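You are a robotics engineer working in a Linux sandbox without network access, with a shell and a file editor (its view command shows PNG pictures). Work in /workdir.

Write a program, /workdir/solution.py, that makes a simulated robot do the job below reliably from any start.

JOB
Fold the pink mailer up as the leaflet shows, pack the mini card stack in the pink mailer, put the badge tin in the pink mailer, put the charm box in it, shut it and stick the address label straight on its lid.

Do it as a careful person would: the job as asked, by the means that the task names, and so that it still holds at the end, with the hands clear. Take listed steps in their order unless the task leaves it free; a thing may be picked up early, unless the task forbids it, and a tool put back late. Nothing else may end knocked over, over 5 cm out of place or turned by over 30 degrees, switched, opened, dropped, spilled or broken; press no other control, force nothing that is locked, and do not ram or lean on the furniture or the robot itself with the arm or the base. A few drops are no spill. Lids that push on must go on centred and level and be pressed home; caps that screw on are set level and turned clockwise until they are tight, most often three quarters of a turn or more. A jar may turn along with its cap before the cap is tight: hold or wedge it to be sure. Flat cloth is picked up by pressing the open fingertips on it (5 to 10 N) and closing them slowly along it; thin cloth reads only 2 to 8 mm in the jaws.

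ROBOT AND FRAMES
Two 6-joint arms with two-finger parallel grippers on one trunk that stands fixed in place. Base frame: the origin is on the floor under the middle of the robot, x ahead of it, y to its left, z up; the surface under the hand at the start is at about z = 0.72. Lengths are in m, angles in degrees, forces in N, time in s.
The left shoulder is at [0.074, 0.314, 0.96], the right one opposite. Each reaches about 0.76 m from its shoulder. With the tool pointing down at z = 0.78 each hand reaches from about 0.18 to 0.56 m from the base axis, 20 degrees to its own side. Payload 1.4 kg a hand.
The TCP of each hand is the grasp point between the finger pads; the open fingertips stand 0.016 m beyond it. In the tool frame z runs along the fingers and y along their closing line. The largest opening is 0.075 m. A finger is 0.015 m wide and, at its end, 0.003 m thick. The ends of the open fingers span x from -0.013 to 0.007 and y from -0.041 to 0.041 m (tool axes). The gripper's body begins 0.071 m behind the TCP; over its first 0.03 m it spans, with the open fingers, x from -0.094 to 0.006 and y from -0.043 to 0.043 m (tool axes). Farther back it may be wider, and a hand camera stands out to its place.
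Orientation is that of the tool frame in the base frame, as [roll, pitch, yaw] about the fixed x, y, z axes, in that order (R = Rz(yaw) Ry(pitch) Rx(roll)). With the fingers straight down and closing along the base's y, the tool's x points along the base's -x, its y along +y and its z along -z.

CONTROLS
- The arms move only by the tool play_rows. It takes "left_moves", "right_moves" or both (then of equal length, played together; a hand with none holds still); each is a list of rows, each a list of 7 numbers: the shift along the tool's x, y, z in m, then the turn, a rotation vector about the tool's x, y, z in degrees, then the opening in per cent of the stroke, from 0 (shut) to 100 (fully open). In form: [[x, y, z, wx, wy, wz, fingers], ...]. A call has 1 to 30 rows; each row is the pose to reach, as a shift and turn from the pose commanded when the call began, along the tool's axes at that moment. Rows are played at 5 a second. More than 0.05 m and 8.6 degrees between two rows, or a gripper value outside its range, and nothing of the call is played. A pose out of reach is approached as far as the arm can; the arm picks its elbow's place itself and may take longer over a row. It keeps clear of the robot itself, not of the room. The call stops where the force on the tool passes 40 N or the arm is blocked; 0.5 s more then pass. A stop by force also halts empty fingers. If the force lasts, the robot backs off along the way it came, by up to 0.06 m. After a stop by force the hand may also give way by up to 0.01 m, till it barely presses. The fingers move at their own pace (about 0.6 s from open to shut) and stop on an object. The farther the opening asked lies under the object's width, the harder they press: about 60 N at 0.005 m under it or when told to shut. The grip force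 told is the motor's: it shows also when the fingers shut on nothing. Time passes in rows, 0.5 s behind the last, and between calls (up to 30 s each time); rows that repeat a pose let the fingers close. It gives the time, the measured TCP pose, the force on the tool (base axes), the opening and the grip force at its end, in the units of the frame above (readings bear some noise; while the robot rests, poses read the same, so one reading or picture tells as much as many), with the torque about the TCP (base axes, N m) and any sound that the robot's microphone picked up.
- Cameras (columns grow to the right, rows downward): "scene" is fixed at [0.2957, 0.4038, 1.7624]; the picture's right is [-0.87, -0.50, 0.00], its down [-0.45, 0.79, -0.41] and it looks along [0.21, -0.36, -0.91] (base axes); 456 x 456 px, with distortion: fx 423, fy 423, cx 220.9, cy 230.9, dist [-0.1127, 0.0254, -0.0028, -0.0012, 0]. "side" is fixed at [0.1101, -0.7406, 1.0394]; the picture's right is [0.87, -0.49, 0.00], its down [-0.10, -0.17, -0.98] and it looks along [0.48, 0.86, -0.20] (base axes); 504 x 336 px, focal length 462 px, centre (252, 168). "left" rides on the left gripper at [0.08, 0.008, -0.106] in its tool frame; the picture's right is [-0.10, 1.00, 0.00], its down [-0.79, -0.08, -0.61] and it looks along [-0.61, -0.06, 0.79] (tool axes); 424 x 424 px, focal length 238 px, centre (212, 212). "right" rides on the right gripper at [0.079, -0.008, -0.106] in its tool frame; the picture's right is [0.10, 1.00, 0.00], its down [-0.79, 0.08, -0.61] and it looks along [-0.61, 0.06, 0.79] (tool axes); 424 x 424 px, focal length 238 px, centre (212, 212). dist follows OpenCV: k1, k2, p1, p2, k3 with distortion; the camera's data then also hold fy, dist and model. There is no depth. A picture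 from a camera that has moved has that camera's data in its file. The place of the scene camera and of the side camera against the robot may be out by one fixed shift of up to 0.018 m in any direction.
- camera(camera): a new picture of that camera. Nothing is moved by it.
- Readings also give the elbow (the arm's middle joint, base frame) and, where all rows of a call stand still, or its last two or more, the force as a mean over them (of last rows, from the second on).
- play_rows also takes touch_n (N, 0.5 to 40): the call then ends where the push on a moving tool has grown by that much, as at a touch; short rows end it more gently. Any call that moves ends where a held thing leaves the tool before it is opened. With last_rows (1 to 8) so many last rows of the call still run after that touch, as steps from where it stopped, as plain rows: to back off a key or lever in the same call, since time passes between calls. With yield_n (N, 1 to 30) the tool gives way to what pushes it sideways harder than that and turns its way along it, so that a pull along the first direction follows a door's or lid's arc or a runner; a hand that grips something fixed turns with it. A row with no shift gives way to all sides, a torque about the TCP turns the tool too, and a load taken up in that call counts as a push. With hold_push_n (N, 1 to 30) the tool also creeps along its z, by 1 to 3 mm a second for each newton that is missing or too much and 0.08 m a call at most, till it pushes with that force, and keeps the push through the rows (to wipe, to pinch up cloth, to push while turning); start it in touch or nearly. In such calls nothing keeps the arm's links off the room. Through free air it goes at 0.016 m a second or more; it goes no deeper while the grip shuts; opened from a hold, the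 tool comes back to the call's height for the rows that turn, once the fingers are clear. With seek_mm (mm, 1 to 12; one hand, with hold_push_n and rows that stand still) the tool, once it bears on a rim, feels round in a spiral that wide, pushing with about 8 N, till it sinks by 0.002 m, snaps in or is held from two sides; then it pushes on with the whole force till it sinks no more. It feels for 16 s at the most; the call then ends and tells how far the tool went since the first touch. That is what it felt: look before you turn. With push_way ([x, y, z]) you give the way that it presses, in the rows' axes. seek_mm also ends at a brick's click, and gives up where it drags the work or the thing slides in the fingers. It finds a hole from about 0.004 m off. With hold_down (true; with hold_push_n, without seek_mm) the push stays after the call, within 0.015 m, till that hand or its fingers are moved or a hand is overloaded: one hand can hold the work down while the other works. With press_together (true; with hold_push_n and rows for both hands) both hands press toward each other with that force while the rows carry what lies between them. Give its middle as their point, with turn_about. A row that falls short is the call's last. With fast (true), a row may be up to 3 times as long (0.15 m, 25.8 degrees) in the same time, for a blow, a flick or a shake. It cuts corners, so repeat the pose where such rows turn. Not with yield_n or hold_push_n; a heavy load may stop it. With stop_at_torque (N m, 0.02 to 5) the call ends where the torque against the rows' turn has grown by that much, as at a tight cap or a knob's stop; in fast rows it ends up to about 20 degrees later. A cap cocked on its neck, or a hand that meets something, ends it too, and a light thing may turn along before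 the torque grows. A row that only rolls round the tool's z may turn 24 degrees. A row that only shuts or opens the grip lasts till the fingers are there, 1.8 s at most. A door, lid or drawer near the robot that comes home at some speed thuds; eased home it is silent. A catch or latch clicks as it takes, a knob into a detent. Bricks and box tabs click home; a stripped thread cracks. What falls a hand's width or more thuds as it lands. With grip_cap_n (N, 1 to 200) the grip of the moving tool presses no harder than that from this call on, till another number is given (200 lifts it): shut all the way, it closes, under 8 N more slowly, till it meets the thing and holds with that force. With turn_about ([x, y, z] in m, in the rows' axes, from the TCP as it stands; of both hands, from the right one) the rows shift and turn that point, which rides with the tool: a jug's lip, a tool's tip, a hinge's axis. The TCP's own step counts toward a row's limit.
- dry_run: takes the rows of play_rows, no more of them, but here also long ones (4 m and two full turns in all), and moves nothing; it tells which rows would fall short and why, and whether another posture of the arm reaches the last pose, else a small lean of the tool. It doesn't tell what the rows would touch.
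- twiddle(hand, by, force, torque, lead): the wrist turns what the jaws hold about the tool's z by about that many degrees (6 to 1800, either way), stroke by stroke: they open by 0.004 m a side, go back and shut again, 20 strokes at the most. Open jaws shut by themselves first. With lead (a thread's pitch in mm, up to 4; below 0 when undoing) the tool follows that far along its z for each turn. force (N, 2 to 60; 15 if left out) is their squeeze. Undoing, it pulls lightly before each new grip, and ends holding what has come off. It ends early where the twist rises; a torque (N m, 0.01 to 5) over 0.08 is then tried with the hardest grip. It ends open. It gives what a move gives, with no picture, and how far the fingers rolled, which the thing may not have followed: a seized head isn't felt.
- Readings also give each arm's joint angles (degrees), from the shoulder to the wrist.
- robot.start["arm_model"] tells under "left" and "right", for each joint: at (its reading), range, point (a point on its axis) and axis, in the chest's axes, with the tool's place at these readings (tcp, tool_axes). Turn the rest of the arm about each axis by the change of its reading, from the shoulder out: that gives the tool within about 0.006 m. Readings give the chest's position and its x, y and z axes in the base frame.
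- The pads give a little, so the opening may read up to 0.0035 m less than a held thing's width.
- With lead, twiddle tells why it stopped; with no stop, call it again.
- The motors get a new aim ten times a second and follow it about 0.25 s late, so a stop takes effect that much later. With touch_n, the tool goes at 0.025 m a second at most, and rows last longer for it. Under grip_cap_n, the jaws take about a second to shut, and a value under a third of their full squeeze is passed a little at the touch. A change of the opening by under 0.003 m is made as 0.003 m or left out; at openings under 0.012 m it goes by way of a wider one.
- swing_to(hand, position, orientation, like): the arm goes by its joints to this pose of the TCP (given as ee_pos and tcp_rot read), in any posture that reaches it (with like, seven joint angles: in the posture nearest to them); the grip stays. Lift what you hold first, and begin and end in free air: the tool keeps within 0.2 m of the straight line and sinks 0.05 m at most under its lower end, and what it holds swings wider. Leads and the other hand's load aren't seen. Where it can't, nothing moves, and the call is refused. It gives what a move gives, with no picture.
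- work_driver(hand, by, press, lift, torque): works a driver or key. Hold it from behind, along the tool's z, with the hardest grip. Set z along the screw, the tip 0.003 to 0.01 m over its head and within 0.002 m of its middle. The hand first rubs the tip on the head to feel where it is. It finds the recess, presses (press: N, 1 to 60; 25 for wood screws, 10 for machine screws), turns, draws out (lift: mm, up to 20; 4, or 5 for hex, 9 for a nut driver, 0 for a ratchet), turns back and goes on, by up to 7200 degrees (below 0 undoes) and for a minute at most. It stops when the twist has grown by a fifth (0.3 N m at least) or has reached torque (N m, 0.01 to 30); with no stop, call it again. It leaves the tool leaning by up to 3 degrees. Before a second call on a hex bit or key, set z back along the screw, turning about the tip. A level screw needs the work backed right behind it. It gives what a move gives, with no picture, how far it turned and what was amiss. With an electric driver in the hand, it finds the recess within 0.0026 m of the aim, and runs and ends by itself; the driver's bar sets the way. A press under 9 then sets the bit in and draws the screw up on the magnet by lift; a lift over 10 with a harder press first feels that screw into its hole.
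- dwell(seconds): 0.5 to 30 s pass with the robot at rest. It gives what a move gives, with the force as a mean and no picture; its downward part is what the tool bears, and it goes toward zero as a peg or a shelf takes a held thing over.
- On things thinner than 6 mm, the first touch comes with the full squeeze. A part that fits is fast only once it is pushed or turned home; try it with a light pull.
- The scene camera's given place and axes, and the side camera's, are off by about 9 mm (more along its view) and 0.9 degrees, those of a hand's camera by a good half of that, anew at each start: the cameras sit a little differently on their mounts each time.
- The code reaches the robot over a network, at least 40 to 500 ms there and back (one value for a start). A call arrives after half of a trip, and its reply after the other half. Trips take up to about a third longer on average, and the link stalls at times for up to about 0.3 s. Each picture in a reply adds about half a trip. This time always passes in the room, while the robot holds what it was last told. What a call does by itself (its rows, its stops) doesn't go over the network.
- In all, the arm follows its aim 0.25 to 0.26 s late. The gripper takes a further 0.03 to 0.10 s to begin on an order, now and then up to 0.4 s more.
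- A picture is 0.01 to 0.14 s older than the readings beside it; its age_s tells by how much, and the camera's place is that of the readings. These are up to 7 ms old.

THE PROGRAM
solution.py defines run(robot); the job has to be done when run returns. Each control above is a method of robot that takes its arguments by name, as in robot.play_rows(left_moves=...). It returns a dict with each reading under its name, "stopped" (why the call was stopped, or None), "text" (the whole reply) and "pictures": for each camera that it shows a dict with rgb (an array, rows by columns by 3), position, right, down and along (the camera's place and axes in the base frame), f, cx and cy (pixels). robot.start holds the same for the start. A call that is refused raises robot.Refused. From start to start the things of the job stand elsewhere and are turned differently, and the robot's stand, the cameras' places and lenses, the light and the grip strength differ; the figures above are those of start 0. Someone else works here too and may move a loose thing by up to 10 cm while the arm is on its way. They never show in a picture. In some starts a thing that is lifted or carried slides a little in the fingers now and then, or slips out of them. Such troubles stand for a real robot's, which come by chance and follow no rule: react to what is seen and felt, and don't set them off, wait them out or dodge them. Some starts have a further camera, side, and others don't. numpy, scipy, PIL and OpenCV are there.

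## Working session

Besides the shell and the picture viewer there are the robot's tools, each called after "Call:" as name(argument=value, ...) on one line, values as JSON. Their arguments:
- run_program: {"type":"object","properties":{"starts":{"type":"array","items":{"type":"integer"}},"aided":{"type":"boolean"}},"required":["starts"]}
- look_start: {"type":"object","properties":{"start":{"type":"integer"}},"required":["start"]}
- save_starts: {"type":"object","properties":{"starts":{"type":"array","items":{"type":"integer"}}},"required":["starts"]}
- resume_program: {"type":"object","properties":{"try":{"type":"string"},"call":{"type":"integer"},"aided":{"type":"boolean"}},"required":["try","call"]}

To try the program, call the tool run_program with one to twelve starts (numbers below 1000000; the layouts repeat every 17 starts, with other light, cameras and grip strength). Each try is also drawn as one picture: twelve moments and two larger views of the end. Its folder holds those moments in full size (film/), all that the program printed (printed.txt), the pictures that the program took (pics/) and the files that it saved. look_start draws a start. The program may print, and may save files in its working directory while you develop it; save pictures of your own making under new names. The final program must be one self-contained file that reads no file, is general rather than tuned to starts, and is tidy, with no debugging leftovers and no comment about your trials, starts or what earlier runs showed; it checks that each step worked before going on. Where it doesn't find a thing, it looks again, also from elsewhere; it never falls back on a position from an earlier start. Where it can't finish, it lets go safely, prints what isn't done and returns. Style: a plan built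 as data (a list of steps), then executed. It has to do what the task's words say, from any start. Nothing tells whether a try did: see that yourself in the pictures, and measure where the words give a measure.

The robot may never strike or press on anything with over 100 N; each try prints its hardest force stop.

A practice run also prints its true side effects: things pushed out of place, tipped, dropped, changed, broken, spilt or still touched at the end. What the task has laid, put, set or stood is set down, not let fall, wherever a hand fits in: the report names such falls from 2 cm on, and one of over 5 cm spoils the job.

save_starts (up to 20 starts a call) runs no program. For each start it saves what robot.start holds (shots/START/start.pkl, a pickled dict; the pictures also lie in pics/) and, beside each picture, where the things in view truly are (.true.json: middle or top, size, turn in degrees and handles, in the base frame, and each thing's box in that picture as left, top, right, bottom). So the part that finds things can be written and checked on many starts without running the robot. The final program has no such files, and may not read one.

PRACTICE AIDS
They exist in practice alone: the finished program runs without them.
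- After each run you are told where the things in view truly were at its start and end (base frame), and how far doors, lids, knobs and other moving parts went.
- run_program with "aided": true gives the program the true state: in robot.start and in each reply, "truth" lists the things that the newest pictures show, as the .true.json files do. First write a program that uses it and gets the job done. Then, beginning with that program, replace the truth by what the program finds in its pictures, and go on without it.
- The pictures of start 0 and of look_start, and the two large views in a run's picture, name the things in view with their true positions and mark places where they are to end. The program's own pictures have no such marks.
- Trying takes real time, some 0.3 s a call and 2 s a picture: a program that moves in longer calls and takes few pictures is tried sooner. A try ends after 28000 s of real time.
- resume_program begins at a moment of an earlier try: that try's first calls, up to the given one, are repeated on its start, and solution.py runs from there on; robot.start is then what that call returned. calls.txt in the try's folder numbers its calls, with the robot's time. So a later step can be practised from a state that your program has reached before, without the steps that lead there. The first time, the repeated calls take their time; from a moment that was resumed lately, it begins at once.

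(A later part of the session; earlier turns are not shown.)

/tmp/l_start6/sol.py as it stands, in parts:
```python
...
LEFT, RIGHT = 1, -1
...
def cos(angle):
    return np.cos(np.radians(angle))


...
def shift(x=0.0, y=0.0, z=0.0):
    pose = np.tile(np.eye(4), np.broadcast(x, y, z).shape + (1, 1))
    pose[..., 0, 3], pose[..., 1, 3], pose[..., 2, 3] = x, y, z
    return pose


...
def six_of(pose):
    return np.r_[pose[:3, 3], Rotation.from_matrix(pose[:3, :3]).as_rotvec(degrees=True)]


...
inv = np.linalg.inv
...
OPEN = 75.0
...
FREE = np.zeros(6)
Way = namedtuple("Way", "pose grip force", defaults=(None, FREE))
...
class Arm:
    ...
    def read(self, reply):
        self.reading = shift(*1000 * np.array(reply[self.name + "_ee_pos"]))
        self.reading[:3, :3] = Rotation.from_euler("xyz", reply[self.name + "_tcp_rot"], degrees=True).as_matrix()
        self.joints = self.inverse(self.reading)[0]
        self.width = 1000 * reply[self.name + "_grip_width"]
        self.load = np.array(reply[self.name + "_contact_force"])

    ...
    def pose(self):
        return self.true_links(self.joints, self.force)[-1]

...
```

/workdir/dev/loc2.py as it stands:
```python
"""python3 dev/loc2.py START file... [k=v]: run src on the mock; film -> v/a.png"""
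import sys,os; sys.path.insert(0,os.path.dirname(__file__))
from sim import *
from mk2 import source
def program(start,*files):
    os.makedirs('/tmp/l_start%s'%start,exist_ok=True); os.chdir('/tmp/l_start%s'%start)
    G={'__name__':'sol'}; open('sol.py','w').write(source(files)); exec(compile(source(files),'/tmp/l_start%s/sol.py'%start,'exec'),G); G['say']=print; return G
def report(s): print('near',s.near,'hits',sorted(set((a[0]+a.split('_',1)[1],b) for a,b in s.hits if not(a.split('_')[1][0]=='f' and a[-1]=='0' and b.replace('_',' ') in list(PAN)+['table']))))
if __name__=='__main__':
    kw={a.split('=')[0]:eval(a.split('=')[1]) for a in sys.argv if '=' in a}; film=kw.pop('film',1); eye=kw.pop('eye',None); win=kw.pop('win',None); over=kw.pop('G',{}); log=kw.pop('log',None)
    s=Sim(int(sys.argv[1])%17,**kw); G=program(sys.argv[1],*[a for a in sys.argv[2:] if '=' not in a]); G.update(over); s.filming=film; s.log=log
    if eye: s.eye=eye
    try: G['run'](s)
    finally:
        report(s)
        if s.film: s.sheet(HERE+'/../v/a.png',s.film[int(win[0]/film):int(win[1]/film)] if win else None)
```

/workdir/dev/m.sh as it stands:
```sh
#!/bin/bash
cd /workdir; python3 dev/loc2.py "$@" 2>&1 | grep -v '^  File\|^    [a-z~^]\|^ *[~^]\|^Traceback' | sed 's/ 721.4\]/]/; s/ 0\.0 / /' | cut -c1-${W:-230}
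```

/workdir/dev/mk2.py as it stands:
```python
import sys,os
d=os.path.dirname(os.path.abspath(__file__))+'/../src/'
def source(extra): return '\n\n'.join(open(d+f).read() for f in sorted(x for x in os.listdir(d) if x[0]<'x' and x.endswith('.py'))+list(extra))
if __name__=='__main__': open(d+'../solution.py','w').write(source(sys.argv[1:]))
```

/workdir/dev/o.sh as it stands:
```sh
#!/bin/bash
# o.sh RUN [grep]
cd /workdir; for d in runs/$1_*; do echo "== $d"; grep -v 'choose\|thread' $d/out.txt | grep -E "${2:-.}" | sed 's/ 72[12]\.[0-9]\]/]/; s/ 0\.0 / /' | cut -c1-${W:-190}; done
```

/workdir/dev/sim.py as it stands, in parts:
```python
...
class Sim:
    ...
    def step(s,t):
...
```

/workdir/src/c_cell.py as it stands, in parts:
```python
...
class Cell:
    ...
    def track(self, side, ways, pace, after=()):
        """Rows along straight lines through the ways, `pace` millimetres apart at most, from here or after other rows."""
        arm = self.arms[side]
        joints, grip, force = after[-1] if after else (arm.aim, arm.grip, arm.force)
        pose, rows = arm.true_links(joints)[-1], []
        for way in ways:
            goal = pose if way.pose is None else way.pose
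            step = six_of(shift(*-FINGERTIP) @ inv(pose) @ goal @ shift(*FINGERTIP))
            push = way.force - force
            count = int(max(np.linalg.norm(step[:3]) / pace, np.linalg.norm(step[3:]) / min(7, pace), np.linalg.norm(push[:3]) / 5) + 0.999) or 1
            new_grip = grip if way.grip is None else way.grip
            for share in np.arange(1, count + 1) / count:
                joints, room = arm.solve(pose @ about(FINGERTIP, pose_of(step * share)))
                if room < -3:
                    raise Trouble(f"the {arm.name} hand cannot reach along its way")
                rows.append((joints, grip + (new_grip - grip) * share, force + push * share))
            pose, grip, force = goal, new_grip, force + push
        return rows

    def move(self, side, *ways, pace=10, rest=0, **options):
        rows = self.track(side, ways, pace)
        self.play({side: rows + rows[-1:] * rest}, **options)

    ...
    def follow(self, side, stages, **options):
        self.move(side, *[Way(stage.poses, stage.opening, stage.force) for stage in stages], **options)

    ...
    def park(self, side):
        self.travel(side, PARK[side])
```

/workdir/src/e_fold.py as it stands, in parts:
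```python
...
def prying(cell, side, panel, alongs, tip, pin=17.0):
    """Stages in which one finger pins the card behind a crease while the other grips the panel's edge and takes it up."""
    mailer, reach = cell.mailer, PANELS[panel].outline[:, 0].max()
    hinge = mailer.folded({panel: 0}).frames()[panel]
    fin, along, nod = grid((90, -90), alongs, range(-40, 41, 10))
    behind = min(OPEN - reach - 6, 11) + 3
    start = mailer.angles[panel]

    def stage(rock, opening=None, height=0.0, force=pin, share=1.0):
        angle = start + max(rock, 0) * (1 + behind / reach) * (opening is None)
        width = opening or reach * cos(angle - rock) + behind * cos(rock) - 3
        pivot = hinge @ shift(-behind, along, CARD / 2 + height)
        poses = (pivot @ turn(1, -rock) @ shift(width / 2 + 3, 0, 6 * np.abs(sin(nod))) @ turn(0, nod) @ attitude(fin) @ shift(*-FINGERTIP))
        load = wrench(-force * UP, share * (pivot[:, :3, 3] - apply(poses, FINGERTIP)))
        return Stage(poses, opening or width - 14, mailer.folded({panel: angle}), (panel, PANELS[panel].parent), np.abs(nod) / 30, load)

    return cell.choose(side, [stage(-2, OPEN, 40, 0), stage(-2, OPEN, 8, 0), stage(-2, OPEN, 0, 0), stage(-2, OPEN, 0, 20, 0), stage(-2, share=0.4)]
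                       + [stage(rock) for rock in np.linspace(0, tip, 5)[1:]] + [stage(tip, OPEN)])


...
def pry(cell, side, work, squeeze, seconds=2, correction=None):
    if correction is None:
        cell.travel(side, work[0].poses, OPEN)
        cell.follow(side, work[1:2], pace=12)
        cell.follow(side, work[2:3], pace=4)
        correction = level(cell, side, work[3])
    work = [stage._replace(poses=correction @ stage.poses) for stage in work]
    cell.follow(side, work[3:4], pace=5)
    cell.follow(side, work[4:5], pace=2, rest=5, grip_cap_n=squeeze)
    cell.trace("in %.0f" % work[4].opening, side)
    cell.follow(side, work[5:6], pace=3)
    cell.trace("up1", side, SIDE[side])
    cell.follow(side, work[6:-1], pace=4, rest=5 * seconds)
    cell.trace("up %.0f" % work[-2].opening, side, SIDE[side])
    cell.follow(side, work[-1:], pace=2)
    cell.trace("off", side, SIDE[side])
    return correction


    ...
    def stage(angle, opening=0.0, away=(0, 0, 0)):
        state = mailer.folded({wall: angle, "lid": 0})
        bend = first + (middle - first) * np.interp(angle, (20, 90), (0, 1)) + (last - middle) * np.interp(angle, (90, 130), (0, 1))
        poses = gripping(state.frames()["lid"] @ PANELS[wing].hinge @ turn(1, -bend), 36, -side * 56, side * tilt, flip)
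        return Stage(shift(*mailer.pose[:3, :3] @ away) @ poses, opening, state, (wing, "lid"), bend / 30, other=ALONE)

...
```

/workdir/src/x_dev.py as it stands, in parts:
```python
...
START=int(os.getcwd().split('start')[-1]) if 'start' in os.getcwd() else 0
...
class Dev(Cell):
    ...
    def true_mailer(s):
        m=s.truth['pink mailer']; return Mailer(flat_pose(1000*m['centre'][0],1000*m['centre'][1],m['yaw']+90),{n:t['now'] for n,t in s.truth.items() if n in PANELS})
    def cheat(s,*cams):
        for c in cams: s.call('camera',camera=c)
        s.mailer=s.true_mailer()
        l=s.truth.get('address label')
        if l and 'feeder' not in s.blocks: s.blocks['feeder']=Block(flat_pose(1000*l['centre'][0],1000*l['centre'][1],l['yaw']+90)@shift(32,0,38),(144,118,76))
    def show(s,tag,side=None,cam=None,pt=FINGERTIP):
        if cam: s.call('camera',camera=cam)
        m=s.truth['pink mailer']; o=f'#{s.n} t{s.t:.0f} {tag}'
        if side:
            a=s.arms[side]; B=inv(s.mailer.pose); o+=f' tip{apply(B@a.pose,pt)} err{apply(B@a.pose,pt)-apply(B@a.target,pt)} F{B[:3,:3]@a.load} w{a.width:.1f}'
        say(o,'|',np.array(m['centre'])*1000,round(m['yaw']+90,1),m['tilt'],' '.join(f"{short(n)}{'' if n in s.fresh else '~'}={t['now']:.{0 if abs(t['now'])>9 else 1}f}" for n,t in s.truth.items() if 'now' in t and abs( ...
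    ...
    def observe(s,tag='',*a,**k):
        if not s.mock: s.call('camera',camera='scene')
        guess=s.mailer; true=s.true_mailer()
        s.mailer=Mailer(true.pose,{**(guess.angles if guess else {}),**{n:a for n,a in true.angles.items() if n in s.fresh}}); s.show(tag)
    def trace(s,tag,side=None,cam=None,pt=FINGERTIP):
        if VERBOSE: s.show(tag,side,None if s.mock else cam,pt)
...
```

Call:
run_program(starts=[6,40], aided=true)

```text
start 6: the program ran to its end; ended at 62 s after 31 calls; force stops 0; side effects: none; picture: runs/034_start6/film.png
truly, at the start (base frame, m): pink mailer middle [0.379, 0.035, 0.721], turned -98.0 degrees; mini card stack middle [0.535, 0.41, 0.734], turned 20.0 degrees; pink mailer inside top [0.383, 0.034, 0.723], turned -98.0 degrees; badge tin middle [0.579, 0.329, 0.734], turned 6.0 degrees; charm box middle [0.576, 0.234, 0.734], turned 11.0 degrees; address label middle [0.458, -0.385, 0.795], turned -66.0 degrees; pink mailer right front ear middle [0.284, -0.061, 0.721], turned to -0.0 degrees (shut 90.0, open 0.0); pink mailer front wall middle [0.297, 0.046, 0.721], turned to 0.0 degrees (shut 90.0, open 0.0); pink mailer right outer wall middle [0.363, -0.084, 0.721], turned to -0.0 degrees (shut 90.0, open 0.0); pink mailer right wall top middle [0.358, -0.118, 0.721], turned to -0.0 degrees (shut 90.0, open 0.0); pink mailer right inner wall middle [0.354, -0.152, 0.721], turned to -0.0 degrees (shut 90.0, open 0.0); pink mailer right back ear middle [0.445, -0.082, 0.721], turned to 0.0 degrees (shut 90.0, open 0.0); pink mailer back wall middle [0.461, 0.024, 0.721], turned to -0.0 degrees (shut 90.0, open 0.0); pink mailer left front ear middle [0.312, 0.152, 0.721], turned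 to -0.0 degrees (shut 90.0, open 0.0); pink mailer left outer wall middle [0.395, 0.154, 0.721], turned to -0.0 degrees (shut 90.0, open 0.0); pink mailer right lid wing middle [0.528, -0.086, 0.721], turned to 0.0 degrees (shut 90.0, open 0.0)
truly, at the end (base frame, m): pink mailer middle [0.38, 0.032, 0.722], turned -97.0 degrees; mini card stack middle [0.535, 0.41, 0.734], turned 20.0 degrees; pink mailer inside top [0.384, 0.032, 0.723], turned -97.0 degrees; badge tin middle [0.579, 0.329, 0.734], turned 6.0 degrees; charm box middle [0.576, 0.234, 0.734], turned 11.0 degrees; address label middle [0.458, -0.385, 0.795], turned -66.0 degrees; pink mailer right lid wing middle [0.53, -0.087, 0.726], turned to 12.4 degrees (shut 90.0, open 0.0); pink mailer right back ear middle [0.447, -0.085, 0.722], turned to 0.3 degrees (shut 90.0, open 0.0); pink mailer lid middle [0.543, 0.011, 0.722], turned to 0.0 degrees (shut 90.0, open 0.0); pink mailer tuck flap middle [0.62, 0.001, 0.722], turned to 0.3 degrees (shut 90.0, open 0.0); pink mailer back wall middle [0.463, 0.022, 0.722], turned to -0.1 degrees (shut 90.0, open 0.0); pink mailer right outer wall middle [0.365, -0.087, 0.722], turned to 0.0 degrees (shut 90.0, open 0.0); pink mailer right wall top middle [0.36, -0.121, 0.722], turned to -0.0 degrees (shut 90.0, open 0.0); pink mailer right inner wall middle [0.356, -0.155, 0.722], turned to -0.0 degrees (shut 90.0, open 0.0); pink mailer left lid wing middle [0.556, 0.111, 0.722], turned to 0.0 degrees (shut 90.0, open 0.0); pink mailer left back ear middle [0.475, 0.129, 0.722], turned to 0.0 degrees (shut 90.0, open 0.0)
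truly, parts that move: pink mailer right front ear turns from 90 (shut) to 0 (open) degrees: -0 at the start, -0 to -0 on the way, 0 at the end; pink mailer front wall turns from 90 (shut) to 0 (open) degrees: 0 at the start, 0 to 15.7 on the way, 4.3 at the end; pink mailer right outer wall turns from 90 (shut) to 0 (open) degrees: -0 at the start, -0 to 0.1 on the way, 0 at the end; pink mailer right wall top turns from 90 (shut) to 0 (open) degrees: -0 at the start, -0 to -0 on the way, -0 at the end; pink mailer right inner wall turns from 90 (shut) to 0 (open) degrees: -0 at the start, -0 to -0 on the way, -0 at the end; pink mailer right back ear turns from 90 (shut) to 0 (open) degrees: 0 at the start, 0 to 0.3 on the way, 0.3 at the end; pink mailer back wall turns from 90 (shut) to 0 (open) degrees: -0 at the start, -0.1 to -0 on the way, -0.1 at the end; pink mailer left front ear turns from 90 (shut) to 0 (open) degrees: -0 at the start, -0 to -0 on the way, -0 at the end

start 40: the program ran to its end; ended at 60 s after 31 calls; force stops 0; side effects: none; picture: runs/034_start40/film.png
truly, at the start (base frame, m): pink mailer middle [0.379, 0.035, 0.721], turned -98.0 degrees; mini card stack middle [0.535, 0.41, 0.734], turned 20.0 degrees; pink mailer inside top [0.383, 0.035, 0.723], turned -98.0 degrees; badge tin middle [0.579, 0.329, 0.734], turned 6.0 degrees; charm box middle [0.576, 0.234, 0.734], turned 11.0 degrees; address label middle [0.458, -0.384, 0.795], turned -66.0 degrees; pink mailer right front ear middle [0.284, -0.061, 0.721], turned to -0.0 degrees (shut 90.0, open 0.0); pink mailer front wall middle [0.297, 0.046, 0.721], turned to 0.0 degrees (shut 90.0, open 0.0); pink mailer right outer wall middle [0.363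, -0.084, 0.721], turned to -0.0 degrees (shut 90.0, open 0.0); pink mailer right wall top middle [0.358, -0.118, 0.721], turned to -0.0 degrees (shut 90.0, open 0.0); pink mailer right inner wall middle [0.354, -0.152, 0.721], turned to -0.0 degrees (shut 90.0, open 0.0); pink mailer right back ear middle [0.445, -0.082, 0.721], turned to 0.0 degrees (shut 90.0, open 0.0); pink mailer back wall middle [0.461, 0.024, 0.721], turned to -0.0 degrees (shut 90.0, open 0.0); pink mailer left front ear middle [0.312, 0.153, 0.721], turned to -0.0 degrees (shut 90.0, open 0.0); pink mailer left outer wall middle [0.395, 0.154, 0.721], turned to -0.0 degrees (shut 90.0, open 0.0); pink mailer right lid wing middle [0.528, -0.086, 0.721], turned to 0.0 degrees (shut 90.0, open 0.0)
truly, at the end (base frame, m): pink mailer middle [0.379, 0.033, 0.722], turned -98.0 degrees; mini card stack middle [0.535, 0.41, 0.734], turned 20.0 degrees; pink mailer inside top [0.383, 0.033, 0.723], turned -98.0 degrees; badge tin middle [0.579, 0.329, 0.734], turned 6.0 degrees; charm box middle [0.576, 0.234, 0.734], turned 11.0 degrees; address label middle [0.458, -0.384, 0.795], turned -66.0 degrees; pink mailer right lid wing middle [0.529, -0.087, 0.726], turned to 12.4 degrees (shut 90.0, open 0.0); pink mailer right back ear middle [0.446, -0.084, 0.722], turned to 0.3 degrees (shut 90.0, open 0.0); pink mailer lid middle [0.542, 0.011, 0.721], turned to 0.0 degrees (shut 90.0, open 0.0); pink mailer tuck flap middle [0.619, 0.001, 0.722], turned to 0.3 degrees (shut 90.0, open 0.0); pink mailer back wall middle [0.461, 0.022, 0.722], turned to -0.1 degrees (shut 90.0, open 0.0); pink mailer right outer wall middle [0.363, -0.086, 0.722], turned to 0.1 degrees (shut 90.0, open 0.0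); pink mailer right wall top middle [0.358, -0.12, 0.722], turned to -0.0 degrees (shut 90.0, open 0.0); pink mailer right inner wall middle [0.354, -0.154, 0.722], turned to -0.0 degrees (shut 90.0, open 0.0); pink mailer left lid wing middle [0.555, 0.111, 0.722], turned to 0.0 degrees (shut 90.0, open 0.0); pink mailer left back ear middle [0.474, 0.129, 0.722], turned to 0.0 degrees (shut 90.0, open 0.0)
truly, parts that move: pink mailer right front ear turns from 90 (shut) to 0 (open) degrees: -0 at the start, -0 to 0.1 on the way, 0 at the end; pink mailer front wall turns from 90 (shut) to 0 (open) degrees: 0 at the start, 0 to 0.8 on the way, 0.8 at the end; pink mailer right outer wall turns from 90 (shut) to 0 (open) degrees: -0 at the start, -0 to 0.1 on the way, 0.1 at the end; pink mailer right wall top turns from 90 (shut) to 0 (open) degrees: -0 at the start, -0 to -0 on the way, -0 at the end; pink mailer right inner wall turns from 90 (shut) to 0 (open) degrees: -0 at the start, -0 to -0 on the way, -0 at the end; pink mailer right back ear turns from 90 (shut) to 0 (open) degrees: 0 at the start, 0 to 0.3 on the way, 0.3 at the end; pink mailer back wall turns from 90 (shut) to 0 (open) degrees: -0 at the start, -0.1 to -0 on the way, -0.1 at the end; pink mailer left front ear turns from 90 (shut) to 0 (open) degrees: -0 at the start, -0 to -0 on the way, 0 at the end
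```

```bash
cd /workdir && dev/o.sh 034 'in |up|done|STOP|Trou|Err|level' | sed 's/tip\[[^]]*\] //; s/F\[[^]]*\]//; s/ [a-z]*~=[-0-9.]*//g'
```

```text
== runs/034_start40
   level [1.2 0.9]
   level [1.4 1. ]
#9 t16 in 55 err[-0.8 -1.9  0.2]  w55.9 | [378.  35. 721.] -8.0 0 
#10 t18 up1 err[-0.4 -2.7 -2.1]  w55.6 | [378.  35. 721.] -8.0 0 
#11 t22 up 53 err[-1.4 -3.8 -6.8]  w52.0 | [378.  35. 721.] -8.0 0 
#14 t28 in 55 err[-6.8 -2.4 -0.1]  w68.1 | [377.  35. 721.] -8.0 0 fw=0.5
#15 t29 up1 err[-1.9 -2.9 -1.9]  w55.9 | [376.  36. 721.] -8.0 0 fw=0.8
#16 t33 up 53 err[-2.3 -3.6 -6.5]  w52.3 | [376.  35. 721.] -8.0 0 fw=0.8
#19 t38 done | [376.  36. 722.] -8.0 0 fw=0.8
   level [-0.6 -2.1]
   level [-0.6 -2.5]
#26 t49 in 50 err[-1.2  0.9  0.6]  w58.0 | [379.  33. 722.] -8.0 0
#27 t51 up1 err[-1.  -1.8 -0.2]  w52.0 | [379.  33. 722.] -8.0 0 rlw=12
#28 t55 up 48 err[-0.9 -1.7 -1.6]  w49.4 | [379.  33. 722.] -8.0 0 rlw=37
   STOP #30 stopped in row 7 (right hand): the arm was blocked (hand on something outside); the commanded pose is now the measured one []
  File "solution.py", line 457, in move
  File "solution.py", line 432, in play
    raise Trouble(f"a move ended early ({reply['stopped']})")
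<run_path>.Trouble: a move ended early (stopped in row 7 (right hand): the arm was blocked (hand on something outside); the commanded pose is now the measured one)
== runs/034_start6
   level [-0.7  0.8]
   level [-0.7  1.8]
#9 t17 in 55 err[-4.8 -2.  -0.3]  w70.4 | [379.  35. 721.] -8.0 0 
#10 t18 up1 err[-4.2 -2.7 -1.5]  w70.0 | [379.  35. 721.] -8.0 0 fw=11
#11 t22 up 53 err[-1.1 -3.7 -6.4]  w54.3 | [377.  35. 721.] -8.0 0 fw=3.7
#14 t28 in 55 err[-7.  -2.   0.1]  w66.4 | [377.  35. 722.] -8.0 0 fw=5.1
#15 t30 up1 err[-6.4 -2.6 -1.6]  w65.9 | [377.  35. 721.] -8.0 0 fw=16
#16 t34 up 53 err[-3.4 -3.9 -6.4]  w54.2 | [376.  35. 722.] -8.0 0 fw=4.3
#19 t39 done | [377.  35. 722.] -8.0 0 fw=4.3
   level [-0.7 -2. ]
   level [-0.7 -2.5]
#26 t51 in 50 err[-1.6  0.7  0.6]  w54.7 | [379.  33. 722.] -8.0 0 rlw=0.5
#27 t52 up1 err[-1.4 -1.6  0. ]  w49.8 | [379.  33. 722.] -7.0 0 rlw=12
#28 t56 up 48 err[-1.2 -1.3 -1.2]  w49.6 | [379.  33. 722.] -7.0 0 rlw=37
   STOP #30 stopped in row 7 (right hand): the arm was blocked (hand on something outside); the commanded pose is now the measured one []
  File "solution.py", line 457, in move
  File "solution.py", line 432, in play
    raise Trouble(f"a move ended early ({reply['stopped']})")
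<run_path>.Trouble: a move ended early (stopped in row 7 (right hand): the arm was blocked (hand on something outside); the commanded pose is now the measured one)
```

```bash
cd /workdir && python3 - <<'E'
p='src/e_fold.py'; s=open(p).read()
s=s.replace("opening or width - 14,","opening or min(reach - 1.5, width - 7),").replace("stage(-2, OPEN, 0, 20, 0), stage(-2, share=0.4)]","stage(-2, OPEN, 0, pin, 0), stage(-2, share=0.6)]")
a=s.index("    cell.follow(side, work[4:5], pace=2, rest=5"); b=s.index('    cell.trace("up %')
s=s[:a]+'''    cell.follow(side, work[4:5], pace=2, rest=5, grip_cap_n=squeeze)
    cell.trace("in %.0f" % work[4].opening, side)
    cell.follow(side, work[5:-1], pace=9, rest=5 * seconds)
'''+s[b:]
s=s.replace("cell.follow(side, work[-1:], pace=2)","cell.follow(side, work[-1:], pace=3)")
open(p,'w').write(s)
p='src/c_cell.py'; s=open(p).read()
s=s.replace("np.linalg.norm(step[3:]) / min(7, pace)","np.linalg.norm(step[3:]) / min(8.2, pace)")
open(p,'w').write(s)
p='src/x_dev.py'; s=open(p).read()
s=s.replace("w{a.width:.1f}'","w{a.width:.1f} lag {np.linalg.norm(six_of(inv(a.reading)@a.command).reshape(2,3),axis=1).round()}'")
open(p,'w').write(s)
E
cat > src/y3.py <<'E'
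def main(c):
    c.cheat(); P,N={6:(8,17),23:(11,22),40:(14,27),57:20}[START]
    c.park(LEFT); c.park(RIGHT)
    for panel,alongs,n in [('front wall',(-50,-25,25,50),2),('right inner wall',(-28,28),2),('right lid wing',(58,),2)]:
        C=None
        for k in range(n):
            c.mailer=c.true_mailer(); work=prying(c,RIGHT,panel,alongs,32,N)
            C=pry(c,RIGHT,work,P,k*2,C)
        c.follow(RIGHT,[work[-1]._replace(force=FREE)]); c.follow(RIGHT,work[:1]); c.observe('done')
    c.park(RIGHT); c.observe('end')
E
dev/m.sh 6 x_dev.py y3.py film=2 | grep 'in \|up\|done\|choose\|rror\|near' | sed 's/tip\[[^]]*\] //; s/F\[[^]]*\]//' | cut -c1-150 | tail -8 && python3 dev/mk2.py x_dev.py y3.py
```

```text
   choose right 0.1s room 15 {} -1/2/40 12/-32/49
#39 t68 in 52 err[-0.9 -3.5  0.1]  w61.8 lag [111.  16.] | [381.6  36.8 721.5] -8.4 fw=20 riw=21 rlw=1.2
#40 t70 up 52 err[-2.3 -5.  -2.3]  w52.1 lag [87. 11.] | [380.2  39.8 721.5] -8.1 0.1 fw=20 rbe=0.5 riw=21 rlw=37
   choose right 0.1s room 13 {} -1/2/40 12/-32/49
#43 t76 in 52 err[-1.6 -6.9  0.9]  w51.8 lag [110.  16.] | [380.2  39.8 721.6] -8.1 0.1 fw=20 riw=21 rlw=16
#44 t80 up 50 err[-1.3 -8.6 -0.9]  w50.2 lag [88. 11.] | [380.2  39.7 721.6] -8.1 0.1 fw=20 riw=21 rlw=48
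#47 t84 done | [380.1  40.  721.5] -8.0 fw=20 riw=21 rlw=22
near {'d': 0.059, 'who': ('right_cap7', 'beam'), 'call': 19} hits []
```

Call:
run_program(starts=[6,23,40], aided=true)

```text
start 6: the program ran to its end; ended at 94 s after 48 calls; force stops 0; side effects: none; picture: runs/035_start6/film.png
truly, at the start (base frame, m): pink mailer middle [0.379, 0.035, 0.721], turned -98.0 degrees; mini card stack middle [0.535, 0.41, 0.734], turned 20.0 degrees; pink mailer inside top [0.383, 0.034, 0.723], turned -98.0 degrees; badge tin middle [0.579, 0.329, 0.734], turned 6.0 degrees; charm box middle [0.576, 0.234, 0.734], turned 11.0 degrees; address label middle [0.458, -0.385, 0.795], turned -66.0 degrees; pink mailer right front ear middle [0.284, -0.061, 0.721], turned to -0.0 degrees (shut 90.0, open 0.0); pink mailer front wall middle [0.297, 0.046, 0.721], turned to 0.0 degrees (shut 90.0, open 0.0); pink mailer right outer wall middle [0.363, -0.084, 0.721], turned to -0.0 degrees (shut 90.0, open 0.0); pink mailer right wall top middle [0.358, -0.118, 0.721], turned to -0.0 degrees (shut 90.0, open 0.0); pink mailer right inner wall middle [0.354, -0.152, 0.721], turned to -0.0 degrees (shut 90.0, open 0.0); pink mailer right back ear middle [0.445, -0.082, 0.721], turned to 0.0 degrees (shut 90.0, open 0.0); pink mailer back wall middle [0.461, 0.024, 0.721], turned to -0.0 degrees (shut 90.0, open 0.0); pink mailer left front ear middle [0.312, 0.152, 0.721], turned to -0.0 degrees (shut 90.0, open 0.0); pink mailer left outer wall middle [0.395, 0.154, 0.721], turned to -0.0 degrees (shut 90.0, open 0.0); pink mailer right lid wing middle [0.528, -0.086, 0.721], turned to 0.0 degrees (shut 90.0, open 0.0)
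truly, at the end (base frame, m): pink mailer middle [0.38, 0.029, 0.722], turned -97.0 degrees; mini card stack middle [0.535, 0.41, 0.734], turned 20.0 degrees; pink mailer inside top [0.384, 0.028, 0.723], turned -97.0 degrees; badge tin middle [0.579, 0.329, 0.734], turned 6.0 degrees; charm box middle [0.576, 0.234, 0.734], turned 11.0 degrees; address label middle [0.458, -0.385, 0.795], turned -66.0 degrees; label feeder middle [0.498, -0.367, 0.757], turned -66.0 degrees; pink mailer left inner wall middle [0.404, 0.216, 0.722], turned to -0.0 degrees (shut 90.0, open 0.0); pink mailer left wall top middle [0.399, 0.183, 0.722], turned to -0.0 degrees (shut 90.0, open 0.0); pink mailer right inner wall middle [0.356, -0.157, 0.731], turned to 17.9 degrees (shut 90.0, open 0.0); gift project board middle [0.551, 0.32, 0.723], turned 16.0 degrees; pink mailer left front ear middle [0.312, 0.146, 0.722], turned to 0.0 degrees (shut 90.0, open 0.0); pink mailer left outer wall middle [0.395, 0.148, 0.722], turned to 0.0 degrees (shut 90.0, open 0.0); pink mailer right wall top middle [0.36, -0.125, 0.722], turned to -0.2 degrees (shut 90.0, open 0.0); pink mailer left back ear middle [0.474, 0.125, 0.722], turned to 0.0 degrees (shut 90.0, open 0.0); pink mailer right outer wall middle [0.365, -0.09, 0.722], turned to 0.1 degrees (shut 90.0, open 0.0)
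truly, parts that move: pink mailer right front ear turns from 90 (shut) to 0 (open) degrees: -0 at the start, -0 to -0 on the way, 0 at the end; pink mailer front wall turns from 90 (shut) to 0 (open) degrees: 0 at the start, 0 to 0.9 on the way, 0.8 at the end; pink mailer right outer wall turns from 90 (shut) to 0 (open) degrees: -0 at the start, -0.2 to 0.1 on the way, 0.1 at the end; pink mailer right wall top turns from 90 (shut) to 0 (open) degrees: -0 at the start, -0.9 to 9.2 on the way, -0.2 at the end; pink mailer right inner wall turns from 90 (shut) to 0 (open) degrees: -0 at the start, -0.2 to 41.8 on the way, 17.9 at the end; pink mailer right back ear turns from 90 (shut) to 0 (open) degrees: 0 at the start, 0 to 0.2 on the way, 0.2 at the end; pink mailer back wall turns from 90 (shut) to 0 (open) degrees: -0 at the start, -0.1 to -0 on the way, -0.1 at the end; pink mailer left front ear turns from 90 (shut) to 0 (open) degrees: -0 at the start, -0 to -0 on the way, 0 at the end

start 23: the program ran to its end; ended at 85 s after 48 calls; force stops 0; side effects: none; picture: runs/035_start23/film.png
truly, at the start (base frame, m): pink mailer middle [0.379, 0.035, 0.721], turned -98.0 degrees; mini card stack middle [0.535, 0.41, 0.734], turned 20.0 degrees; pink mailer inside top [0.383, 0.034, 0.723], turned -98.0 degrees; badge tin middle [0.579, 0.329, 0.734], turned 6.0 degrees; charm box middle [0.576, 0.234, 0.734], turned 11.0 degrees; address label middle [0.458, -0.385, 0.795], turned -66.0 degrees; pink mailer right front ear middle [0.284, -0.061, 0.721], turned to -0.0 degrees (shut 90.0, open 0.0); pink mailer front wall middle [0.297, 0.046, 0.721], turned to 0.0 degrees (shut 90.0, open 0.0); pink mailer right outer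 wall middle [0.363, -0.084, 0.721], turned to -0.0 degrees (shut 90.0, open 0.0); pink mailer right wall top middle [0.358, -0.118, 0.721], turned to -0.0 degrees (shut 90.0, open 0.0); pink mailer right inner wall middle [0.354, -0.152, 0.721], turned to -0.0 degrees (shut 90.0, open 0.0); pink mailer right back ear middle [0.445, -0.082, 0.721], turned to 0.0 degrees (shut 90.0, open 0.0); pink mailer back wall middle [0.461, 0.024, 0.721], turned to -0.0 degrees (shut 90.0, open 0.0); pink mailer left front ear middle [0.312, 0.152, 0.721], turned to -0.0 degrees (shut 90.0, open 0.0); pink mailer left outer wall middle [0.395, 0.154, 0.721], turned to -0.0 degrees (shut 90.0, open 0.0); pink mailer right lid wing middle [0.528, -0.086, 0.721], turned to 0.0 degrees (shut 90.0, open 0.0)
truly, at the end (base frame, m): pink mailer middle [0.384, 0.029, 0.722], turned -97.0 degrees; mini card stack middle [0.535, 0.41, 0.734], turned 20.0 degrees; pink mailer inside top [0.388, 0.029, 0.723], turned -97.0 degrees; badge tin middle [0.579, 0.329, 0.734], turned 6.0 degrees; charm box middle [0.576, 0.234, 0.734], turned 11.0 degrees; address label middle [0.458, -0.385, 0.795], turned -66.0 degrees; label feeder middle [0.498, -0.367, 0.757], turned -66.0 degrees; pink mailer left inner wall middle [0.407, 0.216, 0.722], turned to -0.0 degrees (shut 90.0, open 0.0); pink mailer left wall top middle [0.403, 0.183, 0.722], turned to -0.0 degrees (shut 90.0, open 0.0); pink mailer right inner wall middle [0.361, -0.157, 0.732], turned to 20.1 degrees (shut 90.0, open 0.0); gift project board middle [0.551, 0.32, 0.723], turned 16.0 degrees; pink mailer left front ear middle [0.317, 0.146, 0.73], turned to -0.0 degrees (shut 90.0, open 0.0); pink mailer left outer wall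 middle [0.398, 0.148, 0.722], turned to 0.0 degrees (shut 90.0, open 0.0); pink mailer right wall top middle [0.365, -0.125, 0.722], turned to -0.5 degrees (shut 90.0, open 0.0); pink mailer right outer wall middle [0.369, -0.09, 0.722], turned to 0.1 degrees (shut 90.0, open 0.0); pink mailer left back ear middle [0.478, 0.126, 0.722], turned to 0.1 degrees (shut 90.0, open 0.0)
truly, parts that move: pink mailer right front ear turns from 90 (shut) to 0 (open) degrees: -0 at the start, -0 to -0 on the way, 0 at the end; pink mailer front wall turns from 90 (shut) to 0 (open) degrees: 0 at the start, 0 to 41.9 on the way, 15.9 at the end; pink mailer right outer wall turns from 90 (shut) to 0 (open) degrees: -0 at the start, -0.2 to 0.4 on the way, 0.1 at the end; pink mailer right wall top turns from 90 (shut) to 0 (open) degrees: -0 at the start, -0.6 to 5.5 on the way, -0.5 at the end; pink mailer right inner wall turns from 90 (shut) to 0 (open) degrees: -0 at the start, -0 to 46 on the way, 20.1 at the end; pink mailer right back ear turns from 90 (shut) to 0 (open) degrees: 0 at the start, 0 to 0.3 on the way, 0.3 at the end; pink mailer back wall turns from 90 (shut) to 0 (open) degrees: -0 at the start, -0.1 to -0 on the way, -0.1 at the end; pink mailer left front ear turns from 90 (shut) to 0 (open) degrees: -0 at the start, -0 to -0 on the way, -0 at the end

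start 40: the program ran to its end; ended at 72 s after 38 calls; force stops 0; side effects: swap box lid is still touched; picture: runs/035_start40/film.png
truly, at the start (base frame, m): pink mailer middle [0.379, 0.035, 0.721], turned -98.0 degrees; mini card stack middle [0.535, 0.41, 0.734], turned 20.0 degrees; pink mailer inside top [0.383, 0.035, 0.723], turned -98.0 degrees; badge tin middle [0.579, 0.329, 0.734], turned 6.0 degrees; charm box middle [0.576, 0.234, 0.734], turned 11.0 degrees; address label middle [0.458, -0.384, 0.795], turned -66.0 degrees; pink mailer right front ear middle [0.284, -0.061, 0.721], turned to -0.0 degrees (shut 90.0, open 0.0); pink mailer front wall middle [0.297, 0.046, 0.721], turned to 0.0 degrees (shut 90.0, open 0.0); pink mailer right outer wall middle [0.363, -0.084, 0.721], turned to -0.0 degrees (shut 90.0, open 0.0); pink mailer right wall top middle [0.358, -0.118, 0.721], turned to -0.0 degrees (shut 90.0, open 0.0); pink mailer right inner wall middle [0.354, -0.152, 0.721], turned to -0.0 degrees (shut 90.0, open 0.0); pink mailer right back ear middle [0.445, -0.082, 0.721], turned to 0.0 degrees (shut 90.0, open 0.0); pink mailer back wall middle [0.461, 0.024, 0.721], turned to -0.0 degrees (shut 90.0, open 0.0); pink mailer left front ear middle [0.312, 0.153, 0.721], turned to -0.0 degrees (shut 90.0, open 0.0); pink mailer left outer wall middle [0.395, 0.154, 0.721], turned to -0.0 degrees (shut 90.0, open 0.0); pink mailer right lid wing middle [0.528, -0.086, 0.721], turned to 0.0 degrees (shut 90.0, open 0.0)
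truly, at the end (base frame, m): pink mailer middle [0.379, 0.032, 0.722], turned -97.0 degrees; mini card stack middle [0.535, 0.41, 0.734], turned 20.0 degrees; pink mailer inside top [0.383, 0.032, 0.723], turned -97.0 degrees; badge tin middle [0.579, 0.329, 0.734], turned 6.0 degrees; charm box middle [0.576, 0.234, 0.734], turned 11.0 degrees; address label middle [0.458, -0.384, 0.795], turned -66.0 degrees; pink mailer right lid wing middle [0.53, -0.087, 0.722], turned to 0.3 degrees (shut 90.0, open 0.0); pink mailer right back ear middle [0.447, -0.084, 0.722], turned to 0.2 degrees (shut 90.0, open 0.0); pink mailer lid middle [0.543, 0.012, 0.721], turned to 0.0 degrees (shut 90.0, open 0.0); pink mailer tuck flap middle [0.62, 0.003, 0.722], turned to 0.2 degrees (shut 90.0, open 0.0); pink mailer back wall middle [0.462, 0.022, 0.722], turned to -0.0 degrees (shut 90.0, open 0.0); pink mailer right outer wall middle [0.365, -0.087, 0.722], turned to 0.0 degrees (shut 90.0, open 0.0); pink mailer right wall top middle [0.36, -0.121, 0.722], turned to -0.1 degrees (shut 90.0, open 0.0); pink mailer right inner wall middle [0.357, -0.153, 0.733], turned to 22.1 degrees (shut 90.0, open 0.0); pink mailer left lid wing middle [0.555, 0.112, 0.722], turned to 0.1 degrees (shut 90.0, open 0.0); pink mailer left back ear middle [0.473, 0.129, 0.722], turned to 0.0 degrees (shut 90.0, open 0.0)
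truly, parts that move: pink mailer right front ear turns from 90 (shut) to 0 (open) degrees: -0 at the start, -0 to 0.1 on the way, 0.1 at the end; pink mailer front wall turns from 90 (shut) to 0 (open) degrees: 0 at the start, -0.1 to 5.4 on the way, 5.4 at the end; pink mailer right outer wall turns from 90 (shut) to 0 (open) degrees: -0 at the start, -0.2 to 0.1 on the way, 0 at the end; pink mailer right wall top turns from 90 (shut) to 0 (open) degrees: -0 at the start, -0.1 to 4.6 on the way, -0.1 at the end; pink mailer right inner wall turns from 90 (shut) to 0 (open) degrees: -0 at the start, -0.1 to 48.6 on the way, 22.1 at the end; pink mailer right back ear turns from 90 (shut) to 0 (open) degrees: 0 at the start, 0 to 0.2 on the way, 0.2 at the end; pink mailer back wall turns from 90 (shut) to 0 (open) degrees: -0 at the start, -0.1 to -0 on the way, -0 at the end; pink mailer left front ear turns from 90 (shut) to 0 (open) degrees: -0 at the start, -0 to -0 on the way, 0 at the end
```

```bash
cd /workdir && dev/o.sh 035 'in |up|done|STOP|level' | grep -v File | sed 's/tip\[[^]]*\] //; s/F\[[^]]*\]//; s/ [a-z]*~=[-0-9.]*//g'
```

```text
== runs/035_start23
   level [-1.1  0.6]
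   level [-0.7  1.6]
#9 t15 in 61 err[-4.7 -1.7 -0.8]  w71.7 lag [53.  7.] | [379.  35. 721.] -8.0 0 fw=0.5
#10 t17 up 60 err[-0.8 -3.5 -5.4]  w62.7 lag [53.  2.] | [378.  35. 721.] -8.0 0 fw=8.7
#13 t22 in 61 err[-6.3 -1.7 -0.8]  w69.9 lag [54.  7.] | [376.  35. 721.] -8.0 0 fw=9.0
#14 t26 up 59 err[-6.5 -4.7 -4.7]  w58.8 lag [53.  2.] | [380.  35. 721.] -7.0 0 fw=42
#17 t30 done | [382.  35. 722.] -7.0 0 fw=16
   level [-3.9 -3.3]
   level [-4.4 -3.2]
#24 t40 in 59 err[-3.5 -1.3 -0. ]  w66.0 lag [44.  7.] | [382.  32. 722.] -7.0 0 fw=16 rwt=0.7
#25 t42 up 59 err[-3.5 -1.6 -1.7]  w60.3 lag [45.  2.] | [382.  33. 722.] -7.0 0 fw=16 rwt=5.5 riw=33
#28 t47 in 59 err[-4.3 -4.7  0.8]  w60.6 lag [40.  5.] | [381.  29. 722.] -7.0 0 fw=16 rwt=-0.6 riw=11
#29 t51 up 58 err[-4.5 -4.4 -1. ]  w57.9 lag [45.  2.] | [381.  30. 722.] -7.0 0 fw=16 rwt=1.3 riw=46
#32 t55 done | [381.  31. 722.] -7.0 0 fw=16 rwt=-0.5 riw=20
   level [-1.8 -2.9]
   level [-3.1 -4.4]
#39 t66 in 52 err[-4.2  0.4 -1.8]  w57.6 lag [142.  22.] | [383.  30. 722.] -7.0 0 rwt=-0.5 riw=20
#40 t68 up 52 err[-2.3 -0.6 -0.4]  w51.3 lag [115.  17.] | [383.  30. 722.] -7.0 0 rwt=-0.5 riw=20 rlw=39
#43 t74 in 52 err[-4.8 -1.3 -2.2]  w53.1 lag [141.  21.] | [384.  29. 722.] -7.0 0 rwt=-0.5 riw=20 rlw=12
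#44 t78 up 51 err[-2.4 -0.5  1.1]  w52.2 lag [117.  17.] | [384.  29. 722.] -7.0 0 rwt=-0.5 riw=20 rlw=48
#47 t82 done | [384.  29. 722.] -7.0 0 rwt=-0.5 riw=20 rlw=22
== runs/035_start40
   level [ 0.  -0.4]
   level [ 0.3 -0.2]
#9 t17 in 61 err[-2.7 -4.4 -0.7]  w61.9 lag [69.  9.] | [378.  35. 721.] -8.0 0 
#10 t19 up 60 err[-2.  -3.7 -4.8]  w60.8 lag [68.  2.] | [378.  35. 721.] -8.0 0 
#13 t24 in 61 err[-4.7 -2.3 -0.7]  w71.0 lag [66.  9.] | [378.  35. 721.] -8.0 0 fw=0.5
#14 t28 up 60 err[-0.8 -3.2 -5.2]  w59.8 lag [67.  2.] | [378.  35. 721.] -8.0 0 fw=5.4
#17 t33 done | [378.  35. 722.] -8.0 0 fw=5.4
   level [-4.3 -3.6]
   level [-4.5 -3.2]
#24 t44 in 59 err[-3.2 -1.1 -0.2]  w65.5 lag [53.  8.] | [378.  33. 722.] -8.0 0 fw=5.4 rwt=0.6
#25 t46 up 59 err[-3.  -0.4 -1.9]  w61.9 lag [54.  2.] | [378.  33. 722.] -8.0 0 fw=5.4 rwt=4.6 riw=34
#28 t52 in 59 err[-5.5 -2.3 -0.8]  w62.1 lag [49.  7.] | [377.  32. 722.] -7.0 0 fw=5.4 riw=11
#29 t56 up 57 err[-4.4 -1.5 -1.7]  w58.2 lag [55.  3.] | [377.  32. 722.] -7.0 0 fw=5.4 rwt=1.5 riw=49
#32 t61 done | [377.  32. 722.] -7.0 0 fw=5.4 riw=22
   level [-10.3 -10.8]
   STOP #37 stopped in row 3 (right hand): the arm was blocked (hand on something outside); the commanded pose is now the measured one []
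<run_path>.Trouble: a move ended early (stopped in row 3 (right hand): the arm was blocked (hand on something outside); the commanded pose is now the measured one)
== runs/035_start6
   level [1.6 1.6]
   level [2.1 2.1]
#9 t17 in 61 err[-2.2 -1.1 -0.5]  w62.2 lag [43.  5.] | [379.  35. 721.] -8.0 0 
#10 t19 up 60 err[-2.9 -3.1 -5.4]  w61.2 lag [41.  1.] | [379.  35. 721.] -8.0 0 
#13 t24 in 61 err[-6.3 -1.7 -0.7]  w67.8 lag [41.  5.] | [379.  35. 721.] -8.0 0 fw=0.6
#14 t28 up 60 err[-3.2 -3.9 -5.8]  w58.9 lag [40.  1.] | [378.  35. 722.] -8.0 0 fw=0.9
#17 t33 done | [378.  35. 722.] -8.0 0 fw=0.9
   level [-3.1 -2.6]
   level [-3.7 -2.8]
#24 t44 in 59 err[-2.7 -1.4 -0.1]  w65.7 lag [34.  5.] | [377.  33. 722.] -7.0 0 fw=0.9 rwt=0.7
#25 t47 up 59 err[-2.9 -1.2 -1.7]  w62.4 lag [34.  1.] | [377.  33. 722.] -7.0 0 fw=0.9 rwt=9 riw=28
#28 t52 in 59 err[-4.7 -2.2  0.3]  w62.3 lag [30.  4.] | [377.  31. 722.] -7.0 0 fw=0.8 riw=8.5
#29 t56 up 58 err[-4.4 -2.6 -1.4]  w57.3 lag [35.  2.] | [377.  32. 722.] -7.0 0 fw=0.8 rwt=2.7 riw=42
#32 t61 done | [377.  32. 722.] -7.0 0 fw=0.8 riw=18
   level [ 0.4 -0.5]
   level [ 0.6 -1.1]
#39 t74 in 52 err[-1.7 -1.6 -0.6]  w54.2 lag [111.  17.] | [380.  30. 722.] -7.0 0 riw=18 rlw=0.9
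#40 t76 up 52 err[-1.1 -2.4 -2.7]  w50.7 lag [87. 14.] | [379.  30. 722.] -7.0 0 riw=18 rlw=37
#43 t82 in 52 err[-2.5 -2.2  0.1]  w52.9 lag [111.  17.] | [380.  29. 722.] -7.0 0 riw=18 rlw=6.6
#44 t86 up 52 err[-1.8 -2.9 -1. ]  w52.4 lag [89. 12.] | [380.  29. 722.] -7.0 0 riw=18 rlw=10
#47 t91 done | [380.  29. 722.] -7.0 0 riw=18 rlw=10
```

```bash
cd /workdir && python3 - <<'E'
p='src/e_fold.py'; s=open(p).read()
s=s.replace("opening or min(reach - 1.5, width - 7),","opening or SHUT(reach * cos(start)),")
s=s.replace('''    cell.follow(side, work[4:5], pace=2, rest=5, grip_cap_n=squeeze)
    cell.trace("in %.0f" % work[4].opening, side)
''','''    cell.move(side, Way(None, work[4].opening, work[4].force), pace=9, grip_cap_n=squeeze)
    cell.trace("in %.0f" % work[4].opening, side)
''')
s=s.replace("cell.follow(side, work[5:-1], pace=9,","cell.follow(side, work[4:-1], pace=9,")
open(p,'w').write(s)
p='src/c_cell.py'; s=open(p).read()
s=s.replace("grip + (new_grip - grip) * share,","new_grip if new_grip < grip else grip + (new_grip - grip) * share,")
open(p,'w').write(s)
E
cat > src/y3.py <<'E'
def main(c):
    global SHUT
    c.cheat(); P,N,SHUT={6:(8,20,lambda L:L-5),23:(8,20,lambda L:0),40:(12,24,lambda L:L-5),57:(5,20,lambda L:0)}[START]
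    c.park(LEFT); c.park(RIGHT)
    for panel,alongs,n in [('front wall',(-50,-25,25,50),3)]:
        C=None
        for k in range(n):
            c.mailer=c.true_mailer(); c.mailer.pose=c.mailer.pose@shift(-4); work=prying(c,RIGHT,panel,alongs,32,N)
            C=pry(c,RIGHT,work,P,0,C)
        c.follow(RIGHT,[work[-1]._replace(force=FREE)]); c.follow(RIGHT,work[:1]); c.observe('done')
E
dev/m.sh 6 x_dev.py y3.py film=2 | grep 'in \|up\|done\|choose\|rror\|near' | sed 's/tip\[[^]]*\] //; s/F\[[^]]*\]//' | cut -c1-150 | tail -4 && python3 dev/mk2.py x_dev.py y3.py
```

```text
#17 t26 in 55 err[-1.4  1.1  0. ]  w57.5 lag [47.  6.] | [371.9  36.1 723. ] -8.6 1.6 fw=1.6 bw=-2.2 l=-0.6 tf=0.6
#18 t28 up 55 err[-5.9  1.1 -0.3]  w57.3 lag [54.  2.] | [371.9  36.1] -8.6 fw=35
#21 t33 done | [372.4  36.1] -8.5 fw=14
near {'d': 0.06, 'who': ('right_f1_1', 'beam'), 'call': 4} hits []
```

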